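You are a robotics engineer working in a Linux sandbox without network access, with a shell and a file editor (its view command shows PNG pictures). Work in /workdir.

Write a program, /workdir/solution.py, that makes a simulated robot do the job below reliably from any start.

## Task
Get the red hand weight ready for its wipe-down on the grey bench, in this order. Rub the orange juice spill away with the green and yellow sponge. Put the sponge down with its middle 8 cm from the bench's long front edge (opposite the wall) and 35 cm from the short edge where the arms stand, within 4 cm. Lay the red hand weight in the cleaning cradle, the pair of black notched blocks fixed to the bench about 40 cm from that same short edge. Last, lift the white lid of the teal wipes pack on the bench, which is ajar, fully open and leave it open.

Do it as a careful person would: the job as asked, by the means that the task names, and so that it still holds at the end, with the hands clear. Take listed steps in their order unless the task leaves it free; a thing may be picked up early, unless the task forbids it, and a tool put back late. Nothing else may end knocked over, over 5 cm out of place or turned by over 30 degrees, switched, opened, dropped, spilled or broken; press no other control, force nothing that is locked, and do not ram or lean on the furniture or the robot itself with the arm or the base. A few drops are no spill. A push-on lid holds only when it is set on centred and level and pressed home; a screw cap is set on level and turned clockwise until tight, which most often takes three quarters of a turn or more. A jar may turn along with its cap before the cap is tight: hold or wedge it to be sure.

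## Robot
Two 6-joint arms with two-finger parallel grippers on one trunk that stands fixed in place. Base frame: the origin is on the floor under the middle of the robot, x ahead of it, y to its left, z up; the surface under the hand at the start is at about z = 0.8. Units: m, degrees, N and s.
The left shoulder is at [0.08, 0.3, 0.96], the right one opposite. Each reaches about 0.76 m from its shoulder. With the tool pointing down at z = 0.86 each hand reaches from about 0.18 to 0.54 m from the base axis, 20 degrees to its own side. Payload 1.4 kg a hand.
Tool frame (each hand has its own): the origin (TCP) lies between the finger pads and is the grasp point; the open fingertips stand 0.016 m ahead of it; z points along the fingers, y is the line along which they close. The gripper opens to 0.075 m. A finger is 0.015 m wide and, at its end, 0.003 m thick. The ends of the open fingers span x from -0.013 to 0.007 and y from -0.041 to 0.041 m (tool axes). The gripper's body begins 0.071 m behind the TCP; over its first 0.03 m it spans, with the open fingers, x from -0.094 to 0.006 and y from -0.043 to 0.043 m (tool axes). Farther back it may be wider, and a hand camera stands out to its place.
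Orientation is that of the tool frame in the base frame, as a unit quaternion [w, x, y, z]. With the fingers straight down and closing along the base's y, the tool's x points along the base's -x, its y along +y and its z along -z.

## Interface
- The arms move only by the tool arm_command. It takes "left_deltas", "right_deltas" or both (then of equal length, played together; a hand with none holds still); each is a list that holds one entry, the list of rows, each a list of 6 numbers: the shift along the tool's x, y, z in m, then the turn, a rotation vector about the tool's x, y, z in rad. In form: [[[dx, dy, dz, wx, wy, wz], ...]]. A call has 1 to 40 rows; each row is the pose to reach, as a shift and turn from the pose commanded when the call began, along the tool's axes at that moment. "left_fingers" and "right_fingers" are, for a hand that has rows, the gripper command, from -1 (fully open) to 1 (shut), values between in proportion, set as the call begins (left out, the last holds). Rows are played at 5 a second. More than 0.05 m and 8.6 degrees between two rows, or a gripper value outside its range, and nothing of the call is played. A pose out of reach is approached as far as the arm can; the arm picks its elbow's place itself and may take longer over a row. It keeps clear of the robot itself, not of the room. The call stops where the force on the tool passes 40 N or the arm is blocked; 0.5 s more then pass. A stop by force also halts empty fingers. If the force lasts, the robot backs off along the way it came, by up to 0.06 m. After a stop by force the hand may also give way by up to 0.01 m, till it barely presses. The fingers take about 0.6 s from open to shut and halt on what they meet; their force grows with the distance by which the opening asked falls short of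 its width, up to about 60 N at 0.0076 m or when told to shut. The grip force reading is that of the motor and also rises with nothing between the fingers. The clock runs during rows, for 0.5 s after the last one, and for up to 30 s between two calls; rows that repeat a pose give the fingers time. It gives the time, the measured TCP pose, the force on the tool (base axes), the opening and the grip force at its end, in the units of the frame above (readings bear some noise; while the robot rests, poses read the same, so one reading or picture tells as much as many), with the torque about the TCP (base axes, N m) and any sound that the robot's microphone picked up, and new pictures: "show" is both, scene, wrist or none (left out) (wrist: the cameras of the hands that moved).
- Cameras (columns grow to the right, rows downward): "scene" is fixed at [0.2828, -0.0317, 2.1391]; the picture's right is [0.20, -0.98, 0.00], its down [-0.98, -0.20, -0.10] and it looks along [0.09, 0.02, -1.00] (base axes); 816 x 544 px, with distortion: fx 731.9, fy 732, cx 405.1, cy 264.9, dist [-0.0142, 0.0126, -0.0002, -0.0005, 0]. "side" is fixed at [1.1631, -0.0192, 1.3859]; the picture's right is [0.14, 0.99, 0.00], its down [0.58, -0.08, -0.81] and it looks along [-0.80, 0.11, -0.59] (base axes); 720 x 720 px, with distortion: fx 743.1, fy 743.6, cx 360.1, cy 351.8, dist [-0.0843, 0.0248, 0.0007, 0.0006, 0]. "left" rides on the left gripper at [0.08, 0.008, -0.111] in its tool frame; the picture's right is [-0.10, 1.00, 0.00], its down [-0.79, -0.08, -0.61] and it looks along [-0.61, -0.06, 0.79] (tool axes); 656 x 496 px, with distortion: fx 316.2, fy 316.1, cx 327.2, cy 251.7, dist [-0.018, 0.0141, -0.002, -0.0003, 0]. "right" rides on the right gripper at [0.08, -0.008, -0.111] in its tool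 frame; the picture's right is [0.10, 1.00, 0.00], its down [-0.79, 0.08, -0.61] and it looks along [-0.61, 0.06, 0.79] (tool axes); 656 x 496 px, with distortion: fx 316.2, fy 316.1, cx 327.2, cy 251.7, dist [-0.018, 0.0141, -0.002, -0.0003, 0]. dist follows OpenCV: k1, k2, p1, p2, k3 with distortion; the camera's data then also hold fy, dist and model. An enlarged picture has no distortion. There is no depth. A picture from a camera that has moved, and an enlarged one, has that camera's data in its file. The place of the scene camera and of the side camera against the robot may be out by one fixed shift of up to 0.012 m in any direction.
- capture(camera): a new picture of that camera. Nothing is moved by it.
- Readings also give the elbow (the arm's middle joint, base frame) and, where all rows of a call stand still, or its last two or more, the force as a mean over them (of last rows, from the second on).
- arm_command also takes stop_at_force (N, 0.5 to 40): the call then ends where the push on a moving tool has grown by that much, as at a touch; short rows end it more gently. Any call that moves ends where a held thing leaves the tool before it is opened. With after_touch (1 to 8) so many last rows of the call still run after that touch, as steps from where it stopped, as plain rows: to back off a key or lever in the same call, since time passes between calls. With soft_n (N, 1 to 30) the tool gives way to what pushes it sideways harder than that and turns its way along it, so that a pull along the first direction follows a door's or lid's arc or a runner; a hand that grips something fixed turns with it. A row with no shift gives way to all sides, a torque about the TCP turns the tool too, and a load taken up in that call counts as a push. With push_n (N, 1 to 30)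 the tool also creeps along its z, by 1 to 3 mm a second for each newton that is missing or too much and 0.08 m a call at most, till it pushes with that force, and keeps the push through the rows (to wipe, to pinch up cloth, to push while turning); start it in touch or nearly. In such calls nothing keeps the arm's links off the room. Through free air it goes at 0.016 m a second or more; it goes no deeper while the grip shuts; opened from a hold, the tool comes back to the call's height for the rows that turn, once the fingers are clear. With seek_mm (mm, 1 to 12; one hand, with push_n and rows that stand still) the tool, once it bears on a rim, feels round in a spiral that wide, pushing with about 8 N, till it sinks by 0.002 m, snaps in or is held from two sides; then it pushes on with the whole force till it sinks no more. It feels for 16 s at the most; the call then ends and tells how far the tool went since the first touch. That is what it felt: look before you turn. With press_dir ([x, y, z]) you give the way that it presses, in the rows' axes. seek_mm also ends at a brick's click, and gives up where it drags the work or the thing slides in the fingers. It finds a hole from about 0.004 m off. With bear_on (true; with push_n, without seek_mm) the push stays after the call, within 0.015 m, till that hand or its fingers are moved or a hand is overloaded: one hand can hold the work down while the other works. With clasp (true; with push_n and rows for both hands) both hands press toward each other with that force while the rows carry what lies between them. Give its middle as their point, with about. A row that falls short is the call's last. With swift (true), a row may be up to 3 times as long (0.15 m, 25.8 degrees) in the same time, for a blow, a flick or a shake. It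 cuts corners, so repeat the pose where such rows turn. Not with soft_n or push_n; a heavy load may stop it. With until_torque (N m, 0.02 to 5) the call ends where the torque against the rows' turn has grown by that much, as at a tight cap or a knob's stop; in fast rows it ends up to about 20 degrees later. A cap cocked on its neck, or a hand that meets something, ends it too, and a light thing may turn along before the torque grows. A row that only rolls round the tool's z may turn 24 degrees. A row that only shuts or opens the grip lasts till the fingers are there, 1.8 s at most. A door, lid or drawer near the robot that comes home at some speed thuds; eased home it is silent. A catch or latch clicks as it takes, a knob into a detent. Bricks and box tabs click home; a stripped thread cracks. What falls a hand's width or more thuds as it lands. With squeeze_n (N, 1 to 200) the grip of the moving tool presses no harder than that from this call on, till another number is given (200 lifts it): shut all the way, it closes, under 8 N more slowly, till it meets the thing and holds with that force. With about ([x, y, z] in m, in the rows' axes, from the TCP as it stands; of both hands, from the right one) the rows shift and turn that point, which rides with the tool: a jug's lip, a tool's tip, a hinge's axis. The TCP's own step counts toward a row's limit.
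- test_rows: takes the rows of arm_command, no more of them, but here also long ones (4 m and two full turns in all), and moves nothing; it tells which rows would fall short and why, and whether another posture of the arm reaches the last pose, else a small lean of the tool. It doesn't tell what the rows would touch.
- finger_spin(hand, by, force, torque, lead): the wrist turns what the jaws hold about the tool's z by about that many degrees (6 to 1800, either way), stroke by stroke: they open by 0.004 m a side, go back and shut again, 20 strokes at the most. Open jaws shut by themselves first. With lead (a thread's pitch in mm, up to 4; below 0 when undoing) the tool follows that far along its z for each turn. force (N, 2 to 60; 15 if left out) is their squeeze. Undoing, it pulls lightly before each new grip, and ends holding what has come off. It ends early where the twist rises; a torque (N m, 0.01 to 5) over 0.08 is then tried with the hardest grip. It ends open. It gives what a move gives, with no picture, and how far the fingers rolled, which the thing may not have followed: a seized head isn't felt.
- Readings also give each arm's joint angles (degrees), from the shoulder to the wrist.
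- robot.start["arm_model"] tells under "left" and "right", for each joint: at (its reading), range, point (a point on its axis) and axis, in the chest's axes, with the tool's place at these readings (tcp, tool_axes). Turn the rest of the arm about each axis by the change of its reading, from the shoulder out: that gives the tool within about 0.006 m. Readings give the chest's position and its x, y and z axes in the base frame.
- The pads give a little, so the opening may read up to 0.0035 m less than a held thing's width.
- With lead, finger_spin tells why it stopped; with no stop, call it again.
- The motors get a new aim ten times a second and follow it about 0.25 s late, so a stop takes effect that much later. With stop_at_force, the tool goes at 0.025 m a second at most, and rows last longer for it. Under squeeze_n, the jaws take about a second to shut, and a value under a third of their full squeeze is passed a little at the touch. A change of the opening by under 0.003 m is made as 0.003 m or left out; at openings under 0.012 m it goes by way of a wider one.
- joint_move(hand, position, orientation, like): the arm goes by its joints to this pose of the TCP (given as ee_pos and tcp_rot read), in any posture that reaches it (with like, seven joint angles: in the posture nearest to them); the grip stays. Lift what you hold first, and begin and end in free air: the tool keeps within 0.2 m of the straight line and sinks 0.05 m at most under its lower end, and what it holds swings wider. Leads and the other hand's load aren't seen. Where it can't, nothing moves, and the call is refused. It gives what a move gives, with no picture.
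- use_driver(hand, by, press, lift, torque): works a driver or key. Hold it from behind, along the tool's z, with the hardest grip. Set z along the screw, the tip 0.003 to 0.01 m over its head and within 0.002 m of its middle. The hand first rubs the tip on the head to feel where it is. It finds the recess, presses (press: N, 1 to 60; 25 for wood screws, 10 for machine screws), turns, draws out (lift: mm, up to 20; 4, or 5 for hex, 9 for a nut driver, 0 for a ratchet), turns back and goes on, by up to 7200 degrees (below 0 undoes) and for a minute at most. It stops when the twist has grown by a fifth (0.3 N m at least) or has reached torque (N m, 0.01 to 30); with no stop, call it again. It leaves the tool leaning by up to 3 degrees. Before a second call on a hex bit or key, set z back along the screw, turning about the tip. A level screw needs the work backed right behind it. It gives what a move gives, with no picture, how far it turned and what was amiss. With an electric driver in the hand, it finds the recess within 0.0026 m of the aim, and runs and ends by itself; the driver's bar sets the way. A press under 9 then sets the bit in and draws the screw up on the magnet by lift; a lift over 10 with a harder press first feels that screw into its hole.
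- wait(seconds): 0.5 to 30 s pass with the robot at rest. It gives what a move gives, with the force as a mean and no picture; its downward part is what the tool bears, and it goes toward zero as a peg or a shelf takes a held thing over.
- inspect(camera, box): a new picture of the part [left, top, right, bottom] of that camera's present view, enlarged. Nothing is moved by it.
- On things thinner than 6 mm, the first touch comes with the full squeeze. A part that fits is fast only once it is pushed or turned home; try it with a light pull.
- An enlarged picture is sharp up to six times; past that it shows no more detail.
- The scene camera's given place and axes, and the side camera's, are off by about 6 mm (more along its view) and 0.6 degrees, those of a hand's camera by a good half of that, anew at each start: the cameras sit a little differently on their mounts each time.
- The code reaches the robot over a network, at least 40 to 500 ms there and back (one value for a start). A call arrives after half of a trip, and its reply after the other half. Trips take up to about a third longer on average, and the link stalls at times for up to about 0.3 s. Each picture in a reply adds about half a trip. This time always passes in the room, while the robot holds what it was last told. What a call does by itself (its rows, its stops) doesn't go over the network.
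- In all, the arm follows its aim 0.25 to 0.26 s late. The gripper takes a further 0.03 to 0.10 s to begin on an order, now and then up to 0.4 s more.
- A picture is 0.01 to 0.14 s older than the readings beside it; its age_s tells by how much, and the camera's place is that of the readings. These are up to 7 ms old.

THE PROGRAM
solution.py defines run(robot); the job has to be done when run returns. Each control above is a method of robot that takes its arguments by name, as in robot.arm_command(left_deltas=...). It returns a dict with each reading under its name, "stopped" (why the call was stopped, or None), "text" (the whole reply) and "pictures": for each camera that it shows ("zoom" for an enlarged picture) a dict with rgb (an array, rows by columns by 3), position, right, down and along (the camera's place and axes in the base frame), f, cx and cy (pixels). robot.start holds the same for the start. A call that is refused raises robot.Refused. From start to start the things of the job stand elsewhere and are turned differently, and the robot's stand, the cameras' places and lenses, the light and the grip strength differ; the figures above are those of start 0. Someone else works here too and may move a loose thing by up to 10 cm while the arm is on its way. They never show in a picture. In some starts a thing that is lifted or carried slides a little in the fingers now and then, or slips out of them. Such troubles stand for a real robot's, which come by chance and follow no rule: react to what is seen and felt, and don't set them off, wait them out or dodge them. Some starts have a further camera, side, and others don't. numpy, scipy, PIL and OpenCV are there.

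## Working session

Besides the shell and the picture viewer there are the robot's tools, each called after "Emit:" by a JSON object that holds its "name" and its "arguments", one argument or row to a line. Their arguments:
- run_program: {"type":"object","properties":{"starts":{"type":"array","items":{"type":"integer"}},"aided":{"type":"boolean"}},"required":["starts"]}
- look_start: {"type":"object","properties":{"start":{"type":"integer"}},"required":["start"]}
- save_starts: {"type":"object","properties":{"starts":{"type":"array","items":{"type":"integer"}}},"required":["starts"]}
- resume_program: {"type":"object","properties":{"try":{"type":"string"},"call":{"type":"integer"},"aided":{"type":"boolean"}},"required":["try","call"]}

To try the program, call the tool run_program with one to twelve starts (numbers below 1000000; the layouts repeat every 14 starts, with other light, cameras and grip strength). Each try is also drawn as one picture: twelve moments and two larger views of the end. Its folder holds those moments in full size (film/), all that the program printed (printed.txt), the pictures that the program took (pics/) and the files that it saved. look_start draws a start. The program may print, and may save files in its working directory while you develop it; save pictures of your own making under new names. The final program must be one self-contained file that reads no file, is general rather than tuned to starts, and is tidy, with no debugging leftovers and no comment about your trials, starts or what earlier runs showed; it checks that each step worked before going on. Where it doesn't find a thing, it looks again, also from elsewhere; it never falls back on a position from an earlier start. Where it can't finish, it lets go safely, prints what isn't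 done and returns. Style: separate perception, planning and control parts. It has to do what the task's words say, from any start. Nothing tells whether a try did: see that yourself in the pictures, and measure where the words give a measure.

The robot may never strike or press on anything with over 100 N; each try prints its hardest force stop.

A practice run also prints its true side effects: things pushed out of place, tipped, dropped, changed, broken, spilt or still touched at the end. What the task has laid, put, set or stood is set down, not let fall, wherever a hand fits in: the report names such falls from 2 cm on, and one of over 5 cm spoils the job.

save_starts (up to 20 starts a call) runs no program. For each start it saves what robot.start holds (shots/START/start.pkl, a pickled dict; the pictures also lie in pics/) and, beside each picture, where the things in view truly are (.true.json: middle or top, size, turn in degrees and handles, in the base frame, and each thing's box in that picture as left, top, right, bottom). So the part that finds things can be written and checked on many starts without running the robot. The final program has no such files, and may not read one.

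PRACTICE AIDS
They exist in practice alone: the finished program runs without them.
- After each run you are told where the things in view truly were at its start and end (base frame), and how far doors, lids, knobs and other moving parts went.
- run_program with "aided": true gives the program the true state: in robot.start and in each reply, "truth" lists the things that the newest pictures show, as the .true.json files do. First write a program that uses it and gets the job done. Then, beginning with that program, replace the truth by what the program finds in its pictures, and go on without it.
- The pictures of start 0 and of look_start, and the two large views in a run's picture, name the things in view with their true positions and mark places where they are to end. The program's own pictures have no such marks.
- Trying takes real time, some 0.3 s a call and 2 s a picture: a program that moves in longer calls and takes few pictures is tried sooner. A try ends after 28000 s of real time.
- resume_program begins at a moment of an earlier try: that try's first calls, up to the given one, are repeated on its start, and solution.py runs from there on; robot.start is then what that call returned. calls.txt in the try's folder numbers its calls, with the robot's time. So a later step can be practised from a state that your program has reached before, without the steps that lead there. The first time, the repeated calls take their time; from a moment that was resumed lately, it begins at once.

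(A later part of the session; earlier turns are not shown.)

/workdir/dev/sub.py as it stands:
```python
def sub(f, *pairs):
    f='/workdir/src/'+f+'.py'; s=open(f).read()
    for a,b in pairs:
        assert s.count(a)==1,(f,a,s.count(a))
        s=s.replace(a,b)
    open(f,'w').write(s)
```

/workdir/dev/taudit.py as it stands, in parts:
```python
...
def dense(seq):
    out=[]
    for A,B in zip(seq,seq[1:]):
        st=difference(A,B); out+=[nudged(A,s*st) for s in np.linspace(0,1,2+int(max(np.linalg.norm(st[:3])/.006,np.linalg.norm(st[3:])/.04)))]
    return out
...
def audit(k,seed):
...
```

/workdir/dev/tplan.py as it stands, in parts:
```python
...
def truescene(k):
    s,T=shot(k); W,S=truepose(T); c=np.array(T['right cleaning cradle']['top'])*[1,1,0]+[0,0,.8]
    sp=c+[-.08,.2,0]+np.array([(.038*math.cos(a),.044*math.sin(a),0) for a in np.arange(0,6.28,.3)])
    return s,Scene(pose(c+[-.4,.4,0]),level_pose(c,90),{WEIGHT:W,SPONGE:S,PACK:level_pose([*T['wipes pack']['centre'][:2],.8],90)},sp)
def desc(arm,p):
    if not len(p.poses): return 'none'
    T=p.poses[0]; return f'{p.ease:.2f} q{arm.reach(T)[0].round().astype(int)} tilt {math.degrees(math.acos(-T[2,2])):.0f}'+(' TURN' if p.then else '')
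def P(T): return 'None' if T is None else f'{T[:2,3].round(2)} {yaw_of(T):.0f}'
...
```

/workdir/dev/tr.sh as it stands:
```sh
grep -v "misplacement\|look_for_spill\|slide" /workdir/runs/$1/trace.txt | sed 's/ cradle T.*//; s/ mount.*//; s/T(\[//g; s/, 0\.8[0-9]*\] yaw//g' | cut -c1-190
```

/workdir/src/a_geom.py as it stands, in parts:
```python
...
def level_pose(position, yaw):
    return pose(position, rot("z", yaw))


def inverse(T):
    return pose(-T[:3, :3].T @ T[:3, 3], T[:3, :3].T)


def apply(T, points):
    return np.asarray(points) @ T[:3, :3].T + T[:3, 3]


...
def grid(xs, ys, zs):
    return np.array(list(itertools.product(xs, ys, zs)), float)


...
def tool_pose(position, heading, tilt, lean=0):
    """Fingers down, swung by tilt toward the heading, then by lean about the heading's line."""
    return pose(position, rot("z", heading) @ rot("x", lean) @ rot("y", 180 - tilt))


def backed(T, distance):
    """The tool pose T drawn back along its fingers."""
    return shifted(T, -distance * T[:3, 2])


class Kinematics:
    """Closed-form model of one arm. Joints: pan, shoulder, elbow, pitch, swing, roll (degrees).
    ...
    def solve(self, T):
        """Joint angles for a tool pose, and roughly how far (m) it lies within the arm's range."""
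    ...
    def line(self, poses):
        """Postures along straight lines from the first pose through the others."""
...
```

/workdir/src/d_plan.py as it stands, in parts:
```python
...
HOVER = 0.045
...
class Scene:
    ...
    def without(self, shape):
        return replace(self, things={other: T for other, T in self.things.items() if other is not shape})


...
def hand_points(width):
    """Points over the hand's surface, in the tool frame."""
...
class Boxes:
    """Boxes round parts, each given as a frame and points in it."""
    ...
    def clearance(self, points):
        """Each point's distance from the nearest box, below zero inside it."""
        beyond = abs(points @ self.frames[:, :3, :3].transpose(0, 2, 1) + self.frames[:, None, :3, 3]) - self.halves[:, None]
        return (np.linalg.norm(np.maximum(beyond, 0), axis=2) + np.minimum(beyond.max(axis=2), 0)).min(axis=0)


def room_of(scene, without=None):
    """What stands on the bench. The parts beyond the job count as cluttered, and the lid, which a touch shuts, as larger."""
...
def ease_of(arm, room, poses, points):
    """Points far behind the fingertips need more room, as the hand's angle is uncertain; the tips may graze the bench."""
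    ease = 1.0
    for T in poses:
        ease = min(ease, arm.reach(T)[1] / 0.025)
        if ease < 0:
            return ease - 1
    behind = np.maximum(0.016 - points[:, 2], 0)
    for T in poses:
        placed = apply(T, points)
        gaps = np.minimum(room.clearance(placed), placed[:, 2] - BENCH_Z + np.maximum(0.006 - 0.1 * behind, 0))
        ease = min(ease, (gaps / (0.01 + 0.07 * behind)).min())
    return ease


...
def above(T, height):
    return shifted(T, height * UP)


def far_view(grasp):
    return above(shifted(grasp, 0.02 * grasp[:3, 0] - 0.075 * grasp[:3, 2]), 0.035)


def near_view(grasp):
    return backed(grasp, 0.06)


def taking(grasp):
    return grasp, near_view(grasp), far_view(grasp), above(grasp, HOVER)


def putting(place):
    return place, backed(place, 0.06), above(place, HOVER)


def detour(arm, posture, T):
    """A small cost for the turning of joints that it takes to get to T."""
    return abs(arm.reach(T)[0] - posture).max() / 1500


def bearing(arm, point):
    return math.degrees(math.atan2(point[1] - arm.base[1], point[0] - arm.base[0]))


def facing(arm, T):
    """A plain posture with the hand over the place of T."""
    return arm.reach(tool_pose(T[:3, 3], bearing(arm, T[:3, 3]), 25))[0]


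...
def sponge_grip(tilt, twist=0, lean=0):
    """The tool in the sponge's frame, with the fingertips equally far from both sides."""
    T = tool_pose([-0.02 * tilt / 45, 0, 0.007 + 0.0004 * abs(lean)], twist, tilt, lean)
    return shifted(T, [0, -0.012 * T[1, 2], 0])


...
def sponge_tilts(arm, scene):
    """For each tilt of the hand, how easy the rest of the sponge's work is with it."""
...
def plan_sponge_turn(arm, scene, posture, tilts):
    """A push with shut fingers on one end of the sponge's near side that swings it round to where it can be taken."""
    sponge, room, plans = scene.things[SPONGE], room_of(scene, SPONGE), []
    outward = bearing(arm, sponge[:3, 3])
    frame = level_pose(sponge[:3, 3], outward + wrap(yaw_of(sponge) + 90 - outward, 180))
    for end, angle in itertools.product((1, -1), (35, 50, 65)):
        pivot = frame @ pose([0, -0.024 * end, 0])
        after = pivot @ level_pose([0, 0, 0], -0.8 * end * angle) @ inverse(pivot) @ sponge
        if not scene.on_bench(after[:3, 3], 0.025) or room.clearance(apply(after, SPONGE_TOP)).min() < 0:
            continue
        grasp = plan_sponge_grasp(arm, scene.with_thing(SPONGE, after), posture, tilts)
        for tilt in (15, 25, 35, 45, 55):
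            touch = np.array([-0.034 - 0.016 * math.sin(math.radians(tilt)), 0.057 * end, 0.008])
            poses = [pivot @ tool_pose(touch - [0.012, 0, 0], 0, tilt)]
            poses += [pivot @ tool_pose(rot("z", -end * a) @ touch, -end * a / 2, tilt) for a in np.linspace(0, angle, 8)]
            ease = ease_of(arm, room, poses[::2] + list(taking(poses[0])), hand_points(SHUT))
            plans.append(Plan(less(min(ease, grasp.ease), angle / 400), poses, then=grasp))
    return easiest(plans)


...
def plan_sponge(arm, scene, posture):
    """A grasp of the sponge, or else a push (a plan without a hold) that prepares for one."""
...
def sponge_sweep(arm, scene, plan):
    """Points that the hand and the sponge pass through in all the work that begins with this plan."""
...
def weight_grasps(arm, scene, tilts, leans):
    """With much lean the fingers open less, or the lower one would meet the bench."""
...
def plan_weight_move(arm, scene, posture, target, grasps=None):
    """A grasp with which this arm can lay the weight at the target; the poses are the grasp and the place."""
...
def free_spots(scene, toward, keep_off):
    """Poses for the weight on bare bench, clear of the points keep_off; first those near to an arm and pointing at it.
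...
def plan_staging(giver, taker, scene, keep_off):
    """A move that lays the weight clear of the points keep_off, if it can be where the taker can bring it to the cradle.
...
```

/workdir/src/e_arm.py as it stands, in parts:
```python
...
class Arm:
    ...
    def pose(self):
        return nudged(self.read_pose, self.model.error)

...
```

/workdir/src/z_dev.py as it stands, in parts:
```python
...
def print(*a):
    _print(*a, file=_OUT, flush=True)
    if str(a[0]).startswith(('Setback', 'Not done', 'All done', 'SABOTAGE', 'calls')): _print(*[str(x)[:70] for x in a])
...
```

```bash
cd /workdir/dev; cat > /tmp/t4.py <<'E'
import sys; sys.path.insert(0,'/workdir/dev')
import taudit; from taudit import *
def gap(sc,wo,seq,pts):
    room=room_of(sc,wo); D=dense(seq); c=np.array([room.clearance(apply(T,pts)) for T in D]); i,j=np.unravel_index(c.argmin(),c.shape)
    if c.min()<.007: print('  ',wo.name,round(c.min()*1000),'at',i,'of',len(D),'point',pts[j].round(3),'world',apply(D[i],pts[j]).round(3),{k.name:P(v) for k,v in sc.things.items()})
    return c.min()
taudit.gap=gap
for i in (21,39,65,175,179,194,20): print(audit(i%14,i))
E
python3 /tmp/t4.py
```

```text
   sponge 0 at 15 of 31 point [ 0.106 -0.021 -0.123] world [ 0.396 -0.031  0.907] {'weight': '[0.36 0.15] -84', 'sponge': '[0.47 0.14] 61', 'pack': '[ 0.43 -0.1 ] 90'}
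   weight 6 at 14 of 31 point [ 0.106 -0.021 -0.123] world [ 0.387 -0.026  0.899] {'weight': '[0.36 0.15] -84', 'sponge': '[0.63 0.21] -5', 'pack': '[ 0.43 -0.1 ] 90'}
NEAR | 7 #21  | sponge 0.56/-0 | wipe 0.70/31 | weight 0.74/6 | lid 1.00/124
   sponge 0 at 21 of 31 point [-0.018  0.054 -0.019] world [0.442 0.19  0.849] {'weight': '[0.44 0.27] -78', 'sponge': '[0.45 0.13] -5', 'pack': '[ 0.48 -0.04] 90'}
NEAR | 11 #39 S | sponge 0.22/-0 | wipe 0.27/7 | stage 0.84/39 | weight 0.63/15 | lid 0.92/124
   sponge 5 at 20 of 30 point [ 0.088 -0.021 -0.101] world [0.333 0.022 0.843] {'weight': '[0.42 0.05] 180', 'sponge': '[0.39 0.16] 61', 'pack': '[ 0.43 -0.14] 90'}
   sponge 4 at 120 of 152 point [ 0.007 -0.047 -0.048] world [0.503 0.021 0.856] {'weight': '[0.42 0.05] 180', 'sponge': '[0.39 0.16] 61', 'pack': '[ 0.43 -0.14] 90'}
NEAR | 9 #65 P | sponge 0.20/5 | wipe 0.23/4 | weight 0.78/19 | lid 0.90/150
   sponge 3 at 28 of 66 point [ 0.007 -0.021 -0.031] world [0.4   0.11  0.852] {'weight': '[0.36 0.15] -84', 'sponge': '[0.47 0.14] 61', 'pack': '[ 0.43 -0.1 ] 90'}
   weight 6 at 14 of 31 point [ 0.106 -0.021 -0.123] world [ 0.387 -0.026  0.899] {'weight': '[0.36 0.15] -84', 'sponge': '[0.63 0.21] -5', 'pack': '[ 0.43 -0.1 ] 90'}
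NEAR | 7 #175  | turn 0.41/3 | sponge 0.70/21 | wipe 0.80/28 | weight 0.72/6 | lid 1.00/124
   sponge 4 at 21 of 31 point [ 0.007 -0.059 -0.031] world [0.476 0.07  0.844] {'weight': '[0.44 0.27] -78', 'sponge': '[0.52 0.12] -5', 'pack': '[ 0.48 -0.04] 90'}
NEAR | 11 #179  | sponge 0.27/4 | wipe 0.35/8 | stage 0.84/39 | weight 0.65/16 | lid 1.00/124
   sponge 3 at 14 of 151 point [ 0.088 -0.021 -0.101] world [0.524 0.171 0.855] {'weight': '[0.46 0.13] 12', 'sponge': '[0.42 0.25] -71', 'pack': '[ 0.48 -0.1 ] 90'}
NEAR | 12 #194 W0 | sponge 0.09/81 | wipe 0.11/3 | weight 0.62/17 | lid 1.00/124
   sponge 7 at 23 of 60 point [ 0.088  0.01  -0.101] world [0.433 0.175 0.856] {'weight': '[0.43 0.12] 126', 'sponge': '[0.62 0.21] -86', 'pack': '[ 0.48 -0.1 ] 90'}
ok | 6 #20 S | turn 0.53/7 | sponge 0.60/121 | wipe 0.69/23 | weight 0.54/13 | lid 1.00/124
```

```bash
cd /workdir/dev; python3 - <<'E'
from sub import sub
sub('d_plan',
('''    return grasp, near_view(grasp), far_view(grasp), above(grasp, HOVER)
''','''    return *putting(grasp), far_view(grasp)
'''),
('''    return place, backed(place, 0.06), above(place, HOVER)
''','''    """Poses on the hand's ways to and from a place: along its fingers, and straight up."""
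    return place, backed(place, 0.02), backed(place, 0.04), near_view(place), above(place, HOVER / 2), above(place, HOVER)
'''),
('''poses[::2] + list(taking(poses[0]))''','''[*taking(poses[0]), *poses[1::2], poses[-1]]'''),
('''    for T in poses:
        placed = apply(T, points)
        gaps = np.minimum(room.clearance(placed), placed[:, 2] - BENCH_Z + np.maximum(0.006 - 0.1 * behind, 0))
        ease = min(ease, (gaps / (0.01 + 0.07 * behind)).min())
''','''    for T in poses:
        placed = apply(T, points)
        gaps = np.minimum(room.clearance(placed), placed[:, 2] - BENCH_Z + np.maximum(0.006 - 0.1 * behind, 0))
        ease = min(ease, (gaps / (0.01 + 0.07 * behind)).min())
        if ease < 0:
            break
'''))
s=open('../src/d_plan.py').read()
a=s.index('def taking'); b=s.index('def putting'); c=s.index('def detour')
s=s[:a]+s[b:c]+s[a:b]+s[c:]
open('../src/d_plan.py','w').write(s)
E
sed -n '/^def above/,/^def bearing/p' ../src/d_plan.py; python3 /tmp/t4.py; cd /workdir; sh dev/tr.sh 032_start74 | head -60
```

```text
def above(T, height):
    return shifted(T, height * UP)


def far_view(grasp):
    return above(shifted(grasp, 0.02 * grasp[:3, 0] - 0.075 * grasp[:3, 2]), 0.035)


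def near_view(grasp):
    return backed(grasp, 0.06)


def putting(place):
    """Poses on the hand's ways to and from a place: along its fingers, and straight up."""
    return place, backed(place, 0.02), backed(place, 0.04), near_view(place), above(place, HOVER / 2), above(place, HOVER)


def taking(grasp):
    return *putting(grasp), far_view(grasp)


def detour(arm, posture, T):
    """A small cost for the turning of joints that it takes to get to T."""
    return abs(arm.reach(T)[0] - posture).max() / 1500


def bearing(arm, point):
ok | 7 #21  | stage 0.95/29 | turn 0.79/21 | sponge 0.86/61 | wipe 0.98/21 | weight 0.74/17 | lid 1.00/124
   sponge 0 at 21 of 31 point [-0.018  0.054 -0.019] world [0.442 0.19  0.849] {'weight': '[0.44 0.27] -78', 'sponge': '[0.45 0.13] -5', 'pack': '[ 0.48 -0.04] 90'}
NEAR | 11 #39 S | sponge 0.22/-0 | wipe 0.27/7 | stage 0.84/39 | weight 0.63/15 | lid 0.92/124
   sponge 5 at 20 of 30 point [ 0.088 -0.021 -0.101] world [0.333 0.022 0.843] {'weight': '[0.42 0.05] 180', 'sponge': '[0.39 0.16] 61', 'pack': '[ 0.43 -0.14] 90'}
   sponge 4 at 120 of 152 point [ 0.007 -0.047 -0.048] world [0.503 0.021 0.856] {'weight': '[0.42 0.05] 180', 'sponge': '[0.39 0.16] 61', 'pack': '[ 0.43 -0.14] 90'}
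NEAR | 9 #65 P | sponge 0.20/5 | wipe 0.23/4 | weight 0.78/19 | lid 0.90/150
   sponge 1 at 13 of 31 point [ 0.097 -0.021 -0.112] world [ 0.394 -0.029  0.898] {'weight': '[0.36 0.15] -84', 'sponge': '[0.47 0.14] 61', 'pack': '[ 0.43 -0.1 ] 90'}
NEAR | 7 #175  | sponge 0.26/1 | wipe 0.38/22 | weight 0.72/18 | lid 1.00/124
   sponge 4 at 21 of 31 point [ 0.007 -0.059 -0.031] world [0.476 0.07  0.844] {'weight': '[0.44 0.27] -78', 'sponge': '[0.52 0.12] -5', 'pack': '[ 0.48 -0.04] 90'}
NEAR | 11 #179  | sponge 0.27/4 | wipe 0.35/8 | stage 0.84/39 | weight 0.65/16 | lid 1.00/124
   sponge 3 at 14 of 151 point [ 0.088 -0.021 -0.101] world [0.524 0.171 0.855] {'weight': '[0.46 0.13] 12', 'sponge': '[0.42 0.25] -71', 'pack': '[ 0.48 -0.1 ] 90'}
NEAR | 12 #194 W0 | sponge 0.09/81 | wipe 0.11/3 | weight 0.62/17 | lid 1.00/124
   sponge 7 at 23 of 60 point [ 0.088  0.01  -0.101] world [0.433 0.175 0.856] {'weight': '[0.43 0.12] 126', 'sponge': '[0.62 0.21] -86', 'pack': '[ 0.48 -0.1 ] 90'}
ok | 6 #20 S | turn 0.53/7 | sponge 0.60/121 | wipe 0.69/23 | weight 0.54/13 | lid 1.00/124
   [3] survey sponge 0.649, 0.218 17) weight 0.417, 0.164 31) pack 0.431, -0.103 90)
[3|7s] use_sponge
[3|7s] bring_weight left .
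   [7] sight err [-2.5 -2.8  0.9] [0.8 2.3 0.7]
   [10] sight err [-3.3 -4.3 -0.3] [0.9 2.6 0.6]
   [10] approach Plan(0.89 t26 l0) q [-24.  22. 115.  25. -21. -52.] tilt 26
   [14] grasp p [0.418 0.164 0.829] F [1.9, 0.2, 0.1] w 0.0289 g 57.0 off [ 1.4 -0.4  0.9] [ 0.1 -0.1  0.2]
   STOP 15 stopped in row 29 (left hand): the held thing left the tool; the commanded pose is now the measured one
Setback: stopped in row 29 (left hand): the held thing left the tool; the commanded pose is now the measured one
   [20] survey sponge 0.649, 0.218 17) weight 0.412, 0.126 87) pack 0.431, -0.103 90)
[20|50s] use_sponge
   [24] sight err [  7.5   0.2 -13.8] [0.6 1.3 0.3]
   [27] sight err [  6.8  -0.5 -12.3] [0.4 0.8 0. ]
   [27] approach Plan(0.63 t0.0 l0.0) q [-11.  60.  50.  42. -13. -24.] tilt 30
   [30] sight err [  6.4  -0.7 -10.2] [0.2 0.8 0. ]
   STOP 38 stopped in row 2 (left hand): the held thing left the tool; the commanded pose is now the measured one
   [39] grasp p [0.639 0.214 0.825] F [-0.8, -0.4, 1.2] w 0.0377 g 7.0 off [ 3.1 -0.2  1.9] [-0.2 -0.7 -0.1]
[39|78s] wipe left 4
   [40] check_landed p [0.619 0.17  0.82 ] F [3.0, 0.0, 6.1] w 0.0377 g 8.2 off [-1.2 -0.5 -2.7] [-0.   0.3 -0.3] q [-12.  55.  60.  34.   5.   8.]
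   [46] check_landed p [0.615 0.203 0.824] F [-3.6, 0.7, 3.0] w 0.0377 g 7.1 off [-1.3 -0.4  1. ] [-0.   0.5  0.3] q [-10.  52.  65.  33.  -0.  -0.]
   [51] survey sponge 0.627, 0.199 171) weight 0.412, 0.126 87) pack 0.432, -0.103 90)
[52|120s] cradle_weight
[52|120s] bring_weight right .
   [56] sight err [  7.3 -22.4  -6.9] [-5.   1.4 -1. ]
   [60] sight err [  8.6 -21.8  -8.5] [-4.9  1.4 -0.8]
   [60] approach Plan(0.75 t20 l-12) q [ 54.  54.  60.  37.  -3. -35.] tilt 23
   [63] grasp p [0.413 0.126 0.827] F [-2.5, -3.1, 0.3] w 0.0291 g 57.1 off [ 1.5  0.7 -0.8] [ 0.4 -0.3 -0.2]
   [64] check_landed p [ 0.689 -0.119  0.839] F [-1.7, 0.1, 0.8] w 0.0291 g 56.9 off [ 6.7 -1.4  7.4] [-0.1 -1.7  0.4] q [ 19.  59.  58.  19. -12. -73.]
   [65] measure_overhang 0.009193605915803368
   [66] check_landed p [ 0.687 -0.124  0.839] F [-6.4, -1.7, 0.7] w 0.0291 g 57.3 off [5.2 2.8 7.2] [ 0.4 -1.4  0.1] q [ 18.  59.  60.  18. -13. -73.]
   [67] measure_overhang 0.0027622472175525895
   [72] survey sponge 0.627, 0.199 170) weight 0.688, -0.114 89) pack 0.432, -0.103 90)
[73|166s] open_lid
   [77] sight err [ 20.1 -17.1 -13.9] [-3.9  1.6 -1.7]
   [82] sight err [ 20.4 -17.5 -13. ] [-3.8  1.8 -1.6]
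   [93] survey sponge 0.627, 0.199 170) weight 0.688, -0.114 89) pack 0.435, -0.103 90)
   [95] measure_lid 150.0
All done.
calls 95 real 546
```

```bash
cd /workdir/dev; sed -i 's/when=rng.choice(\[.S.,.W0.,.W1.,.P.,..\])/when=rng.choice(os.environ.get("WHEN","S,W0,W1,P,").split(","))/' taudit.py; time WHEN="" OMP_NUM_THREADS=1 timeout 560 python3 taudit.py 0 98 > /tmp/aud.txt; sort -t'|' -k2,2n /tmp/aud.txt | cut -c1-150
```

```text
FAIL sponge 11 #11 
ok | 0 #0  | sponge 0.62/14 | wipe 0.79/17 | weight 0.62/20 | lid 1.00/124
ok | 0 #14  | sponge 0.61/14 | wipe 0.79/17 | stage 0.90/40 | weight 0.69/17 | lid 1.00/124
ok | 0 #28  | sponge 0.62/14 | wipe 0.79/17 | weight 0.62/20 | lid 1.00/124
ok | 0 #42  | sponge 0.62/14 | wipe 0.79/17 | weight 0.62/20 | lid 1.00/124
ok | 0 #56  | sponge 0.57/25 | wipe 0.70/26 | weight 0.62/20 | lid 1.00/124
ok | 0 #70  | sponge 0.62/14 | wipe 0.79/17 | weight 0.62/20 | lid 1.00/124
ok | 0 #84  | sponge 0.62/25 | wipe 0.77/23 | weight 0.62/20 | lid 1.00/124
ok | 1 #1  | sponge 0.75/63 | wipe 0.83/24 | weight 0.73/20 | lid 1.00/124
ok | 1 #15  | sponge 0.76/63 | wipe 0.83/24 | weight 0.78/20 | lid 1.00/124
ok | 1 #29  | sponge 0.63/59 | wipe 0.70/23 | weight 0.73/20 | lid 1.00/124
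ok | 1 #43  | sponge 0.76/63 | wipe 0.83/24 | weight 0.73/20 | lid 1.00/124
ok | 1 #57  | sponge 0.77/68 | wipe 0.83/23 | weight 0.78/20 | lid 1.00/124
ok | 1 #71  | sponge 0.79/50 | wipe 0.94/45 | weight 0.78/20 | lid 1.00/124
ok | 1 #85  | sponge 0.76/63 | wipe 0.83/24 | weight 0.69/20 | lid 1.00/124
ok | 2 #16  | stage 0.94/74 | sponge 0.65/142 | wipe 0.83/19 | weight 0.69/20 | lid 1.00/124
ok | 2 #2  | stage 0.94/67 | sponge 0.70/115 | wipe 0.79/16 | weight 0.65/17 | lid 1.00/124
ok | 2 #30  | stage 0.94/74 | sponge 0.83/146 | wipe 0.98/15 | weight 0.72/15 | lid 1.00/124
ok | 2 #44  | stage 0.94/74 | sponge 0.79/146 | wipe 0.98/15 | weight 0.69/20 | lid 1.00/124
ok | 2 #58  | stage 0.94/74 | sponge 0.85/146 | wipe 0.98/15 | weight 0.69/20 | lid 1.00/124
ok | 2 #72  | stage 0.94/74 | sponge 0.85/146 | wipe 0.98/15 | weight 0.65/17 | lid 1.00/124
ok | 2 #86  | stage 0.94/74 | sponge 0.85/146 | wipe 0.98/15 | weight 0.69/20 | lid 1.00/124
ok | 3 #17  | stage 0.90/61 | sponge 0.78/56 | wipe 0.88/18 | weight 0.78/20 | lid 1.00/124
ok | 3 #3  | sponge 0.55/47 | wipe 0.60/27 | weight 0.84/29 | lid 1.00/124
ok | 3 #31  | sponge 0.75/47 | wipe 0.83/21 | weight 0.78/20 | lid 1.00/124
ok | 3 #45  | sponge 0.63/47 | wipe 0.70/27 | weight 0.78/20 | lid 1.00/124
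ok | 3 #59  | sponge 0.63/47 | wipe 0.70/27 | weight 0.78/20 | lid 1.00/124
ok | 3 #73  | stage 0.86/67 | sponge 0.78/56 | wipe 0.88/18 | weight 0.78/20 | lid 1.00/124
ok | 3 #87  | sponge 0.63/47 | wipe 0.70/27 | weight 0.78/20 | lid 1.00/124
ok | 4 #18  | stage 0.86/70 | sponge 0.78/53 | wipe 0.88/18 | weight 0.73/20 | lid 1.00/124
ok | 4 #32  | stage 0.87/70 | sponge 0.78/53 | wipe 0.88/18 | weight 0.84/35 | lid 1.00/124
ok | 4 #4  | sponge 0.58/16 | wipe 0.64/14 | weight 0.78/20 | lid 1.00/124
ok | 4 #46  | sponge 0.57/16 | wipe 0.64/14 | weight 0.63/20 | lid 1.00/124
ok | 4 #60  | stage 0.86/70 | sponge 0.78/53 | wipe 0.88/18 | weight 0.84/29 | lid 1.00/124
ok | 4 #74  | sponge 0.55/16 | wipe 0.64/14 | weight 0.78/20 | lid 1.00/124
ok | 4 #88  | stage 0.86/70 | sponge 0.78/53 | wipe 0.88/18 | weight 0.78/20 | lid 1.00/124
ok | 5 #19  | stage 0.92/81 | sponge 0.41/117 | wipe 0.72/16 | weight 0.61/15 | lid 1.00/124
ok | 5 #33  | stage 0.92/81 | sponge 0.59/123 | wipe 0.75/16 | weight 0.61/15 | lid 0.84/125
ok | 5 #47  | stage 0.91/81 | sponge 0.58/123 | wipe 0.75/16 | weight 0.64/17 | lid 1.00/124
ok | 5 #5  | stage 0.92/81 | sponge 0.65/129 | wipe 0.75/16 | weight 0.66/19 | lid 1.00/124
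ok | 5 #61  | stage 0.91/81 | sponge 0.55/123 | wipe 0.75/16 | weight 0.61/15 | lid 1.00/124
ok | 5 #75  | stage 0.91/81 | sponge 0.61/130 | wipe 0.72/16 | weight 0.63/15 | lid 0.84/125
ok | 5 #89  | stage 0.91/81 | sponge 0.83/130 | wipe 0.97/23 | weight 0.61/15 | lid 1.00/124
ok | 6 #20  | turn 0.52/20 | sponge 0.59/174 | wipe 0.69/22 | weight 0.54/13 | lid 1.00/124
ok | 6 #34  | stage 0.93/58 | turn 0.62/26 | sponge 0.68/174 | wipe 0.98/15 | weight 0.69/20 | lid 1.00/124
ok | 6 #48  | stage 0.93/58 | turn 0.62/26 | sponge 0.68/174 | wipe 0.98/15 | weight 0.69/20 | lid 1.00/124
ok | 6 #6  | turn 0.59/43 | sponge 0.70/20 | wipe 0.82/23 | stage 0.91/48 | weight 0.63/15 | lid 1.00/124
ok | 6 #62  | turn 0.35/20 | sponge 0.39/176 | wipe 0.69/22 | weight 0.63/12 | lid 1.00/124
ok | 6 #76  | stage 0.93/58 | turn 0.33/32 | sponge 0.58/76 | wipe 0.83/19 | weight 0.68/12 | lid 1.00/124
ok | 6 #90  | stage 0.93/58 | turn 0.62/26 | sponge 0.68/174 | wipe 0.98/15 | weight 0.65/17 | lid 1.00/124
ok | 7 #21  | stage 0.95/29 | turn 0.79/21 | sponge 0.86/61 | wipe 0.98/21 | weight 0.74/17 | lid 1.00/124
ok | 7 #35  | sponge 0.40/7 | wipe 0.64/17 | weight 0.72/18 | lid 1.00/124
ok | 7 #49  | sponge 0.50/15 | wipe 0.83/25 | weight 0.72/32 | lid 1.00/124
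ok | 7 #63  | stage 0.95/29 | turn 0.79/21 | sponge 0.87/61 | wipe 0.98/21 | weight 0.75/20 | lid 1.00/124
ok | 7 #7  | stage 0.94/29 | turn 0.70/15 | sponge 0.77/14 | wipe 0.88/18 | weight 0.84/29 | lid 1.00/124
ok | 7 #77  | sponge 0.50/15 | wipe 0.83/25 | weight 0.61/12 | lid 1.00/124
ok | 7 #91  | sponge 0.50/15 | wipe 0.83/25 | weight 0.70/18 | lid 1.00/124
ok | 8 #22  | stage 0.93/57 | sponge 0.83/24 | wipe 0.98/19 | weight 0.70/20 | lid 1.00/124
ok | 8 #36  | stage 0.93/57 | sponge 0.59/24 | wipe 0.70/30 | weight 0.70/20 | lid 1.00/124
ok | 8 #50  | stage 0.93/57 | sponge 0.49/24 | wipe 0.57/30 | weight 0.74/20 | lid 1.00/124
ok | 8 #64  | stage 0.93/57 | sponge 0.83/24 | wipe 0.98/19 | weight 0.69/20 | lid 1.00/124
ok | 8 #78  | stage 0.93/57 | sponge 0.68/24 | wipe 0.80/15 | weight 0.74/20 | lid 1.00/124
ok | 8 #8  | stage 0.93/57 | sponge 0.83/24 | wipe 0.98/19 | weight 0.70/20 | lid 1.00/124
ok | 8 #92  | stage 0.93/57 | sponge 0.65/24 | wipe 0.76/15 | weight 0.73/15 | lid 1.00/124
NEAR | 9 #65  | sponge 0.20/5 | wipe 0.23/4 | weight 0.78/19 | lid 1.00/124
ok | 9 #23  | sponge 0.46/14 | wipe 0.53/14 | weight 0.80/23 | lid 1.00/124
ok | 9 #37  | sponge 0.25/18 | wipe 0.38/9 | weight 0.78/19 | lid 1.00/124
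ok | 9 #51  | sponge 0.33/14 | wipe 0.37/14 | weight 0.80/23 | lid 1.00/124
ok | 9 #79  | sponge 0.26/14 | wipe 0.30/14 | weight 0.80/23 | lid 1.00/124
ok | 9 #9  | sponge 0.39/14 | wipe 0.45/14 | weight 0.85/20 | lid 1.00/124
ok | 9 #93  | sponge 0.46/14 | wipe 0.53/14 | weight 0.80/23 | lid 1.00/124
ok | 10 #10  | stage 0.93/81 | turn 0.39/28 | sponge 0.66/35 | wipe 0.96/23 | weight 0.61/15 | lid 0.84/125
ok | 10 #24  | stage 0.92/81 | turn 0.53/31 | sponge 0.58/158 | wipe 0.85/23 | weight 0.61/17 | lid 1.00/124
ok | 10 #38  | stage 0.93/81 | turn 0.36/10 | sponge 0.49/158 | wipe 0.71/16 | weight 0.61/15 | lid 0.84/125
ok | 10 #52  | stage 0.93/81 | turn 0.69/31 | sponge 0.75/166 | wipe 0.97/23 | weight 0.64/17 | lid 1.00/124
ok | 10 #66  | stage 0.92/81 | turn 0.61/31 | sponge 0.67/158 | wipe 0.97/23 | weight 0.61/15 | lid 0.84/125
ok | 10 #80  | stage 0.93/81 | turn 0.36/10 | sponge 0.45/158 | wipe 0.71/16 | weight 0.69/15 | lid 1.00/124
ok | 10 #94  | stage 0.93/81 | turn 0.61/31 | sponge 0.67/158 | wipe 0.97/23 | weight 0.69/15 | lid 1.00/124
NEAR | 11 #53  | sponge 0.27/4 | wipe 0.38/7 | stage 0.84/39 | weight 0.65/16 | lid 1.00/124
ok | 11 #25  | stage 0.93/25 | sponge 0.47/7 | wipe 0.69/20 | weight 0.55/14 | lid 1.00/124
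ok | 11 #39  | stage 0.93/25 | sponge 0.47/7 | wipe 0.69/20 | weight 0.54/15 | lid 0.92/124
ok | 11 #67  | sponge 0.39/4 | wipe 0.53/22 | stage 0.93/50 | weight 0.55/15 | lid 0.84/125
ok | 11 #81  | stage 0.93/25 | sponge 0.47/7 | wipe 0.69/20 | weight 0.55/14 | lid 0.84/125
ok | 11 #95  | sponge 0.28/4 | wipe 0.47/7 | stage 0.84/39 | weight 0.63/15 | lid 1.00/124
ok | 12 #12  | sponge 0.33/129 | wipe 0.38/8 | weight 0.66/17 | lid 1.00/124
ok | 12 #26  | sponge 0.61/133 | wipe 0.72/23 | weight 0.66/17 | lid 1.00/124
ok | 12 #40  | sponge 0.33/129 | wipe 0.38/8 | weight 0.73/17 | lid 1.00/124
ok | 12 #54  | sponge 0.53/133 | wipe 0.62/23 | weight 0.66/17 | lid 1.00/124
ok | 12 #68  | sponge 0.34/133 | wipe 0.41/6 | weight 0.69/17 | lid 1.00/124
ok | 12 #82  | sponge 0.57/133 | wipe 0.67/23 | weight 0.66/17 | lid 1.00/124
ok | 12 #96  | sponge 0.32/129 | wipe 0.37/8 | weight 0.66/17 | lid 1.00/124
ok | 13 #13  | sponge 0.69/122 | wipe 0.80/24 | weight 0.73/28 | lid 1.00/124
ok | 13 #27  | sponge 0.71/122 | wipe 0.82/24 | weight 0.81/29 | lid 1.00/124
ok | 13 #41  | sponge 0.71/122 | wipe 0.82/24 | weight 0.74/25 | lid 1.00/124
ok | 13 #55  | sponge 0.83/122 | wipe 0.95/21 | weight 0.79/23 | lid 1.00/124
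ok | 13 #69  | sponge 0.60/122 | wipe 0.70/24 | weight 0.63/20 | lid 1.00/124
ok | 13 #83  | sponge 0.71/122 | wipe 0.82/24 | weight 0.84/29 | lid 1.00/124
ok | 13 #97  | sponge 0.72/125 | wipe 0.82/24 | weight 0.73/28 | lid 1.00/124
real	4m0.312s
user	7m50.038s
sys	0m0.575s
```

```bash
cd /workdir/dev; cat > /tmp/t5.py <<'E'
import sys; sys.path.insert(0,'/workdir/dev')
from tsim import *
for seed in map(int,sys.argv[1:]):
    k=seed%14; rng=random.Random(seed); s,sc=truescene(k); L,R=Kinematics(s,'left'),Kinematics(s,'right')
    for K in (L,R): K.error=np.r_[[rng.gauss(0,.009) for _ in range(3)],[rng.gauss(0,.04) for _ in range(3)]]
    ql=L.solve(tool_pose([.3,.5,1],40,20))[0]
    print(k,seed,'err',(L.error[:3]*1000).round(),np.degrees(L.error[3:]).round(),{a.name:P(b) for a,b in sc.things.items()},'cradle',P(sc.cradle))
    bare=sc.without(WEIGHT)
    for n,x in (('full',sc),('bare',bare)):
        p=plan_sponge(L,x,ql); print('  ',n,desc(L,p),{t:round(float(e),2) for t,e in sponge_tilts(L,x).items() if e>-1})
    if p.ease>0:
      for K in (L,R):
        q=plan_staging(K,R,sc,sponge_sweep(L,bare,p)); print('   stage',round(q.ease,2),round(q.then.ease,2),q.poses and P(q.poses[0]))
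E
python3 /tmp/t5.py 11 53 95 65 37 79 12 40 68
```

```text
11 11 err [-11.   3.   9.] [-1. -3. -0.] {'weight': '[0.44 0.27] -78', 'sponge': '[0.52 0.12] -5', 'pack': '[ 0.48 -0.04] 90'} cradle [ 0.73 -0.06] 90
   full none {40: -0.02, 45: -0.0, 50: -0.0}
   bare 0.52 q[-21  32 112  -6  -4 -18] tilt 46 {40: 0.52, 45: 0.75, 50: 0.71}
   stage -inf -inf ()
   stage -inf -inf ()
11 53 err [-14. -13. -14.] [ 1.  3. -1.] {'weight': '[0.44 0.27] -78', 'sponge': '[0.52 0.12] -5', 'pack': '[ 0.48 -0.04] 90'} cradle [ 0.73 -0.06] 90
   full 0.27 q[-21  32 102   9 -10 -14] tilt 35 {35: 0.38, 40: -0.01, 45: -0.0, 50: -0.0}
   bare 0.57 q[-20  29 111  -2  -7 -16] tilt 40 {35: 0.47, 40: 0.74, 45: 0.75, 50: 0.72}
   stage -inf -inf ()
   stage -inf -inf ()
11 95 err [  1. -11.  11.] [-0.  1. -0.] {'weight': '[0.44 0.27] -78', 'sponge': '[0.52 0.12] -5', 'pack': '[ 0.48 -0.04] 90'} cradle [ 0.73 -0.06] 90
   full 0.28 q[-21  33 107   4  -6  -8] tilt 35 {30: 0.22, 35: 0.47, 40: -0.01, 45: -0.0, 50: -0.0}
   bare 0.61 q[-21  28 126 -26  -6 -18] tilt 51 {30: 0.22, 35: 0.7, 40: 0.74, 45: 0.75, 50: 0.97}
   stage -inf -inf ()
   stage -inf -inf ()
9 65 err [-6.  4.  5.] [-2. -3. -1.] {'weight': '[0.42 0.05] 180', 'sponge': '[0.39 0.16] 61', 'pack': '[ 0.43 -0.14] 90'} cradle [ 0.68 -0.16] 90
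   full 0.20 q[ -37   35  100   56  -39 -102] tilt 40 {35: 0.16, 40: 0.23, 45: 0.22, 50: 0.09}
   bare 0.77 q[-17  19 120  29   2  11] tilt 15 TURN {35: 0.27, 40: 0.7, 45: 0.98, 50: 0.98}
   stage -inf -inf ()
   stage -inf -inf ()
9 37 err [ -2.  -4. -13.] [-3.  1. -2.] {'weight': '[0.42 0.05] 180', 'sponge': '[0.39 0.16] 61', 'pack': '[ 0.43 -0.14] 90'} cradle [ 0.68 -0.16] 90
   full 0.25 q[-38  28 108  50 -43 -97] tilt 40 {30: 0.16, 35: 0.24, 40: 0.38, 45: 0.22, 50: 0.11}
   bare 0.77 q[-29  11 126  28  -4  -2] tilt 15 TURN {30: 0.16, 35: 0.7, 40: 0.97, 45: 0.98, 50: 0.98}
   stage -inf -inf ()
   stage -inf -inf ()
9 79 err [5. 7. 4.] [ 1. -0. -1.] {'weight': '[0.42 0.05] 180', 'sponge': '[0.39 0.16] 61', 'pack': '[ 0.43 -0.14] 90'} cradle [ 0.68 -0.16] 90
   full 0.26 q[-33  27 109  47 -28 -96] tilt 30 {30: 0.3, 35: 0.26, 40: 0.38, 45: 0.22, 50: 0.14}
   bare 0.78 q[-16  14 126  25   4  10] tilt 15 TURN {30: 0.3, 35: 0.7, 40: 0.98, 45: 0.98, 50: 0.98}
   stage -inf -inf ()
   stage -inf -inf ()
12 12 err [-13.   2.  -3.] [-1.  2.  0.] {'weight': '[0.41 0.09] 12', 'sponge': '[0.42 0.25] -71', 'pack': '[ 0.48 -0.1 ] 90'} cradle [ 0.73 -0.11] 90
   full 0.33 q[  7  22 121  24  43  74] tilt 45 {35: 0.04, 40: -0.14, 45: 0.38, 50: 0.33}
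   bare 0.84 q[ 10  23 122  22  48  76] tilt 50 {35: 0.04, 40: 0.58, 45: 0.83, 50: 0.98}
   stage -inf -inf ()
   stage -inf -inf ()
12 40 err [-18.   5.   7.] [ 0.  3. -1.] {'weight': '[0.41 0.09] 12', 'sponge': '[0.42 0.25] -71', 'pack': '[ 0.48 -0.1 ] 90'} cradle [ 0.73 -0.11] 90
   full 0.33 q[  7  23 122  19  44  72] tilt 45 {35: 0.08, 40: 0.01, 45: 0.38, 50: 0.33}
   bare 0.84 q[ 10  24 123  17  50  74] tilt 50 {35: 0.08, 40: 0.64, 45: 0.83, 50: 0.98}
   stage -inf -inf ()
   stage -inf -inf ()
12 68 err [ -1. -21.  -0.] [-5.  2.  2.] {'weight': '[0.41 0.09] 12', 'sponge': '[0.42 0.25] -71', 'pack': '[ 0.48 -0.1 ] 90'} cradle [ 0.73 -0.11] 90
   full 0.34 q[ 13  22 122  28  45  84] tilt 50 {35: 0.26, 40: 0.18, 45: 0.38, 50: 0.41}
   bare 0.82 q[ 13  22 122  28  45  84] tilt 50 {35: 0.39, 40: 0.82, 45: 0.94, 50: 0.98}
   stage -inf -inf ()
   stage -inf -inf ()
```

```bash
cd /workdir/dev; cat > /tmp/t6.py <<'E'
import sys; sys.path.insert(0,'/workdir/dev')
from tsim import *
for seed in map(int,sys.argv[1:]):
    k=seed%14; rng=random.Random(seed); s,scene=truescene(k); arm,R=Kinematics(s,'left'),Kinematics(s,'right')
    for K in (arm,R): K.error=np.r_[[rng.gauss(0,.009) for _ in range(3)],[rng.gauss(0,.04) for _ in range(3)]]
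    for tilt in (40,45,50):
      hold=inverse(sponge_grip(tilt)); room, grip = room_of(scene, SPONGE), inverse(hold)
      points = np.vstack([hand_points(ON_SPONGE), apply(hold, SPONGE_TOP)])
      for turn, overlap in itertools.product(range(-72, 73, 12), (0.015,)):
        frame = level_pose([0, 0, BENCH_Z + SPONGE.rest], bearing(arm, scene.spill.mean(axis=0)) + turn)
        spill = apply(inverse(frame), scene.spill)[:, :2]
        low, high = spill.min(axis=0), spill.max(axis=0)
        lanes = (low[0] + high[0]) / 2 + np.array([0, 1, -1]) * max((high[0] - low[0]) / 2 - 0.045 + min(overlap, 0.02), 0.003)
        poses = [frame @ pose([x, y, 0]) @ grip for x in lanes for y in np.linspace(high[1] + 0.042, low[1] + 0.024 - overlap, 6)]
        reach=min(arm.reach(T)[1] for T in poses)
        c=np.array([room.clearance(apply(T,points)) for T in poses]); i,j=np.unravel_index(c.argmin(),c.shape)
        if reach>-.01: print(tilt,turn,'reach',round(reach*1000),'gap',round(c.min()*1000),i,points[j].round(3),apply(poses[i],points[j]).round(3))
E
python3 /tmp/t6.py 11
```

```text
40 -12 reach -5 gap -3 15 [ 0.106 -0.021 -0.123] [0.481 0.219 0.849]
40 0 reach 19 gap -3 2 [ 0.106 -0.021 -0.123] [0.483 0.202 0.849]
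40 12 reach 13 gap -3 0 [ 0.106 -0.021 -0.123] [0.476 0.215 0.849]
40 24 reach -4 gap -7 12 [ 0.088  0.021 -0.101] [0.477 0.221 0.843]
45 -12 reach 16 gap -10 17 [ 0.106  0.021 -0.123] [0.475 0.216 0.835]
45 0 reach 41 gap -9 14 [ 0.106 -0.021 -0.123] [0.471 0.205 0.835]
45 12 reach 35 gap -17 13 [ 0.106  0.    -0.123] [0.464 0.212 0.835]
45 24 reach 16 gap -12 6 [ 0.106  0.021 -0.123] [0.462 0.219 0.835]
45 36 reach -8 gap -12 5 [ 0.088  0.    -0.101] [0.518 0.053 0.832]
50 -24 reach 5 gap -12 5 [ 0.106 -0.021 -0.123] [0.473 0.215 0.821]
50 -12 reach 36 gap -12 17 [ 0.106  0.021 -0.123] [0.472 0.217 0.821]
50 0 reach 62 gap -10 14 [ 0.106 -0.021 -0.123] [0.469 0.206 0.821]
50 12 reach 55 gap -18 13 [ 0.106  0.    -0.123] [0.462 0.212 0.821]
50 24 reach 35 gap -13 12 [ 0.088  0.021 -0.101] [0.471 0.22  0.82 ]
50 36 reach 9 gap -20 4 [ 0.106 -0.021 -0.123] [0.489 0.045 0.821]
```

```bash
cd /workdir/dev; cat > /tmp/t7.py <<'E'
import sys; sys.path.insert(0,'/workdir/dev')
from tsim import *
tiles=[]
for seed in map(int,sys.argv[1:]):
    k=seed%14; rng=random.Random(seed); s,sc=truescene(k); L,R=Kinematics(s,'left'),Kinematics(s,'right')
    for K in (L,R): K.error=np.r_[[rng.gauss(0,.009) for _ in range(3)],[rng.gauss(0,.04) for _ in range(3)]]
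    ql=L.solve(tool_pose([.3,.5,1],40,20))[0]
    bare=sc.without(WEIGHT); p=plan_sponge(L,bare,ql); sw=sponge_sweep(L,bare,p)
    im=np.full((560,700,3),255,np.uint8); px=lambda p:(int((.4-p[1])*1000),int((.83-p[0])*1000))
    def box(pts,c): cv2.polylines(im,[cv2.convexHull(np.int32([px(p) for p in pts]))],True,c,1)
    box(apply(sc.bench,grid([0,.7],[-.62,0],[0])),(0,0,0)); box(sc.spill,(0,140,255))
    for sh,T in sc.things.items():
        for part in sh.at(T): box(part,(0,0,255) if sh is WEIGHT else (0,160,0))
    for part in CRADLE.at(sc.cradle): box(part,(0,0,0))
    for q in sw:
        if q[2]<.864: cv2.circle(im,px(q),1,(255,0,0),-1)
    grasps={K:list(weight_grasps(K,sc,MOVE_TILTS,MOVE_LEANS)) for K in (L,R)}
    spots=list(free_spots(sc,R,NO_POINTS)); n=0
    for T in spots:
        e=max(plan_weight_move(K,sc,facing(K,sc.things[WEIGHT]),T,grasps[K]).ease if grasps[K] else -1 for K in (L,R))
        clear=Boxes([(T, part) for part in WEIGHT.parts]).clearance(sw).min()
        if e>.2:
            cv2.line(im,px(apply(T,[-.01,0,0])),px(apply(T,[.01,0,0])),(0,200,0) if clear>.012 else (0,200,200) if clear>0 else (200,0,200),1); n+=1
        else: cv2.circle(im,px(T[:3,3]),1,(150,150,150),-1)
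    print(seed,len(spots),n,flush=True); tiles.append(im)
cv2.imwrite('/tmp/a.png',np.vstack([np.hstack(tiles[:2]),np.hstack(tiles[2:4])]))
E
time python3 /tmp/t7.py 11 65 12 175
```

```text
11 333 285
65 458 452
12 533 499
175 236 225
real	2m20.736s
user	2m20.582s
sys	0m0.172s
```

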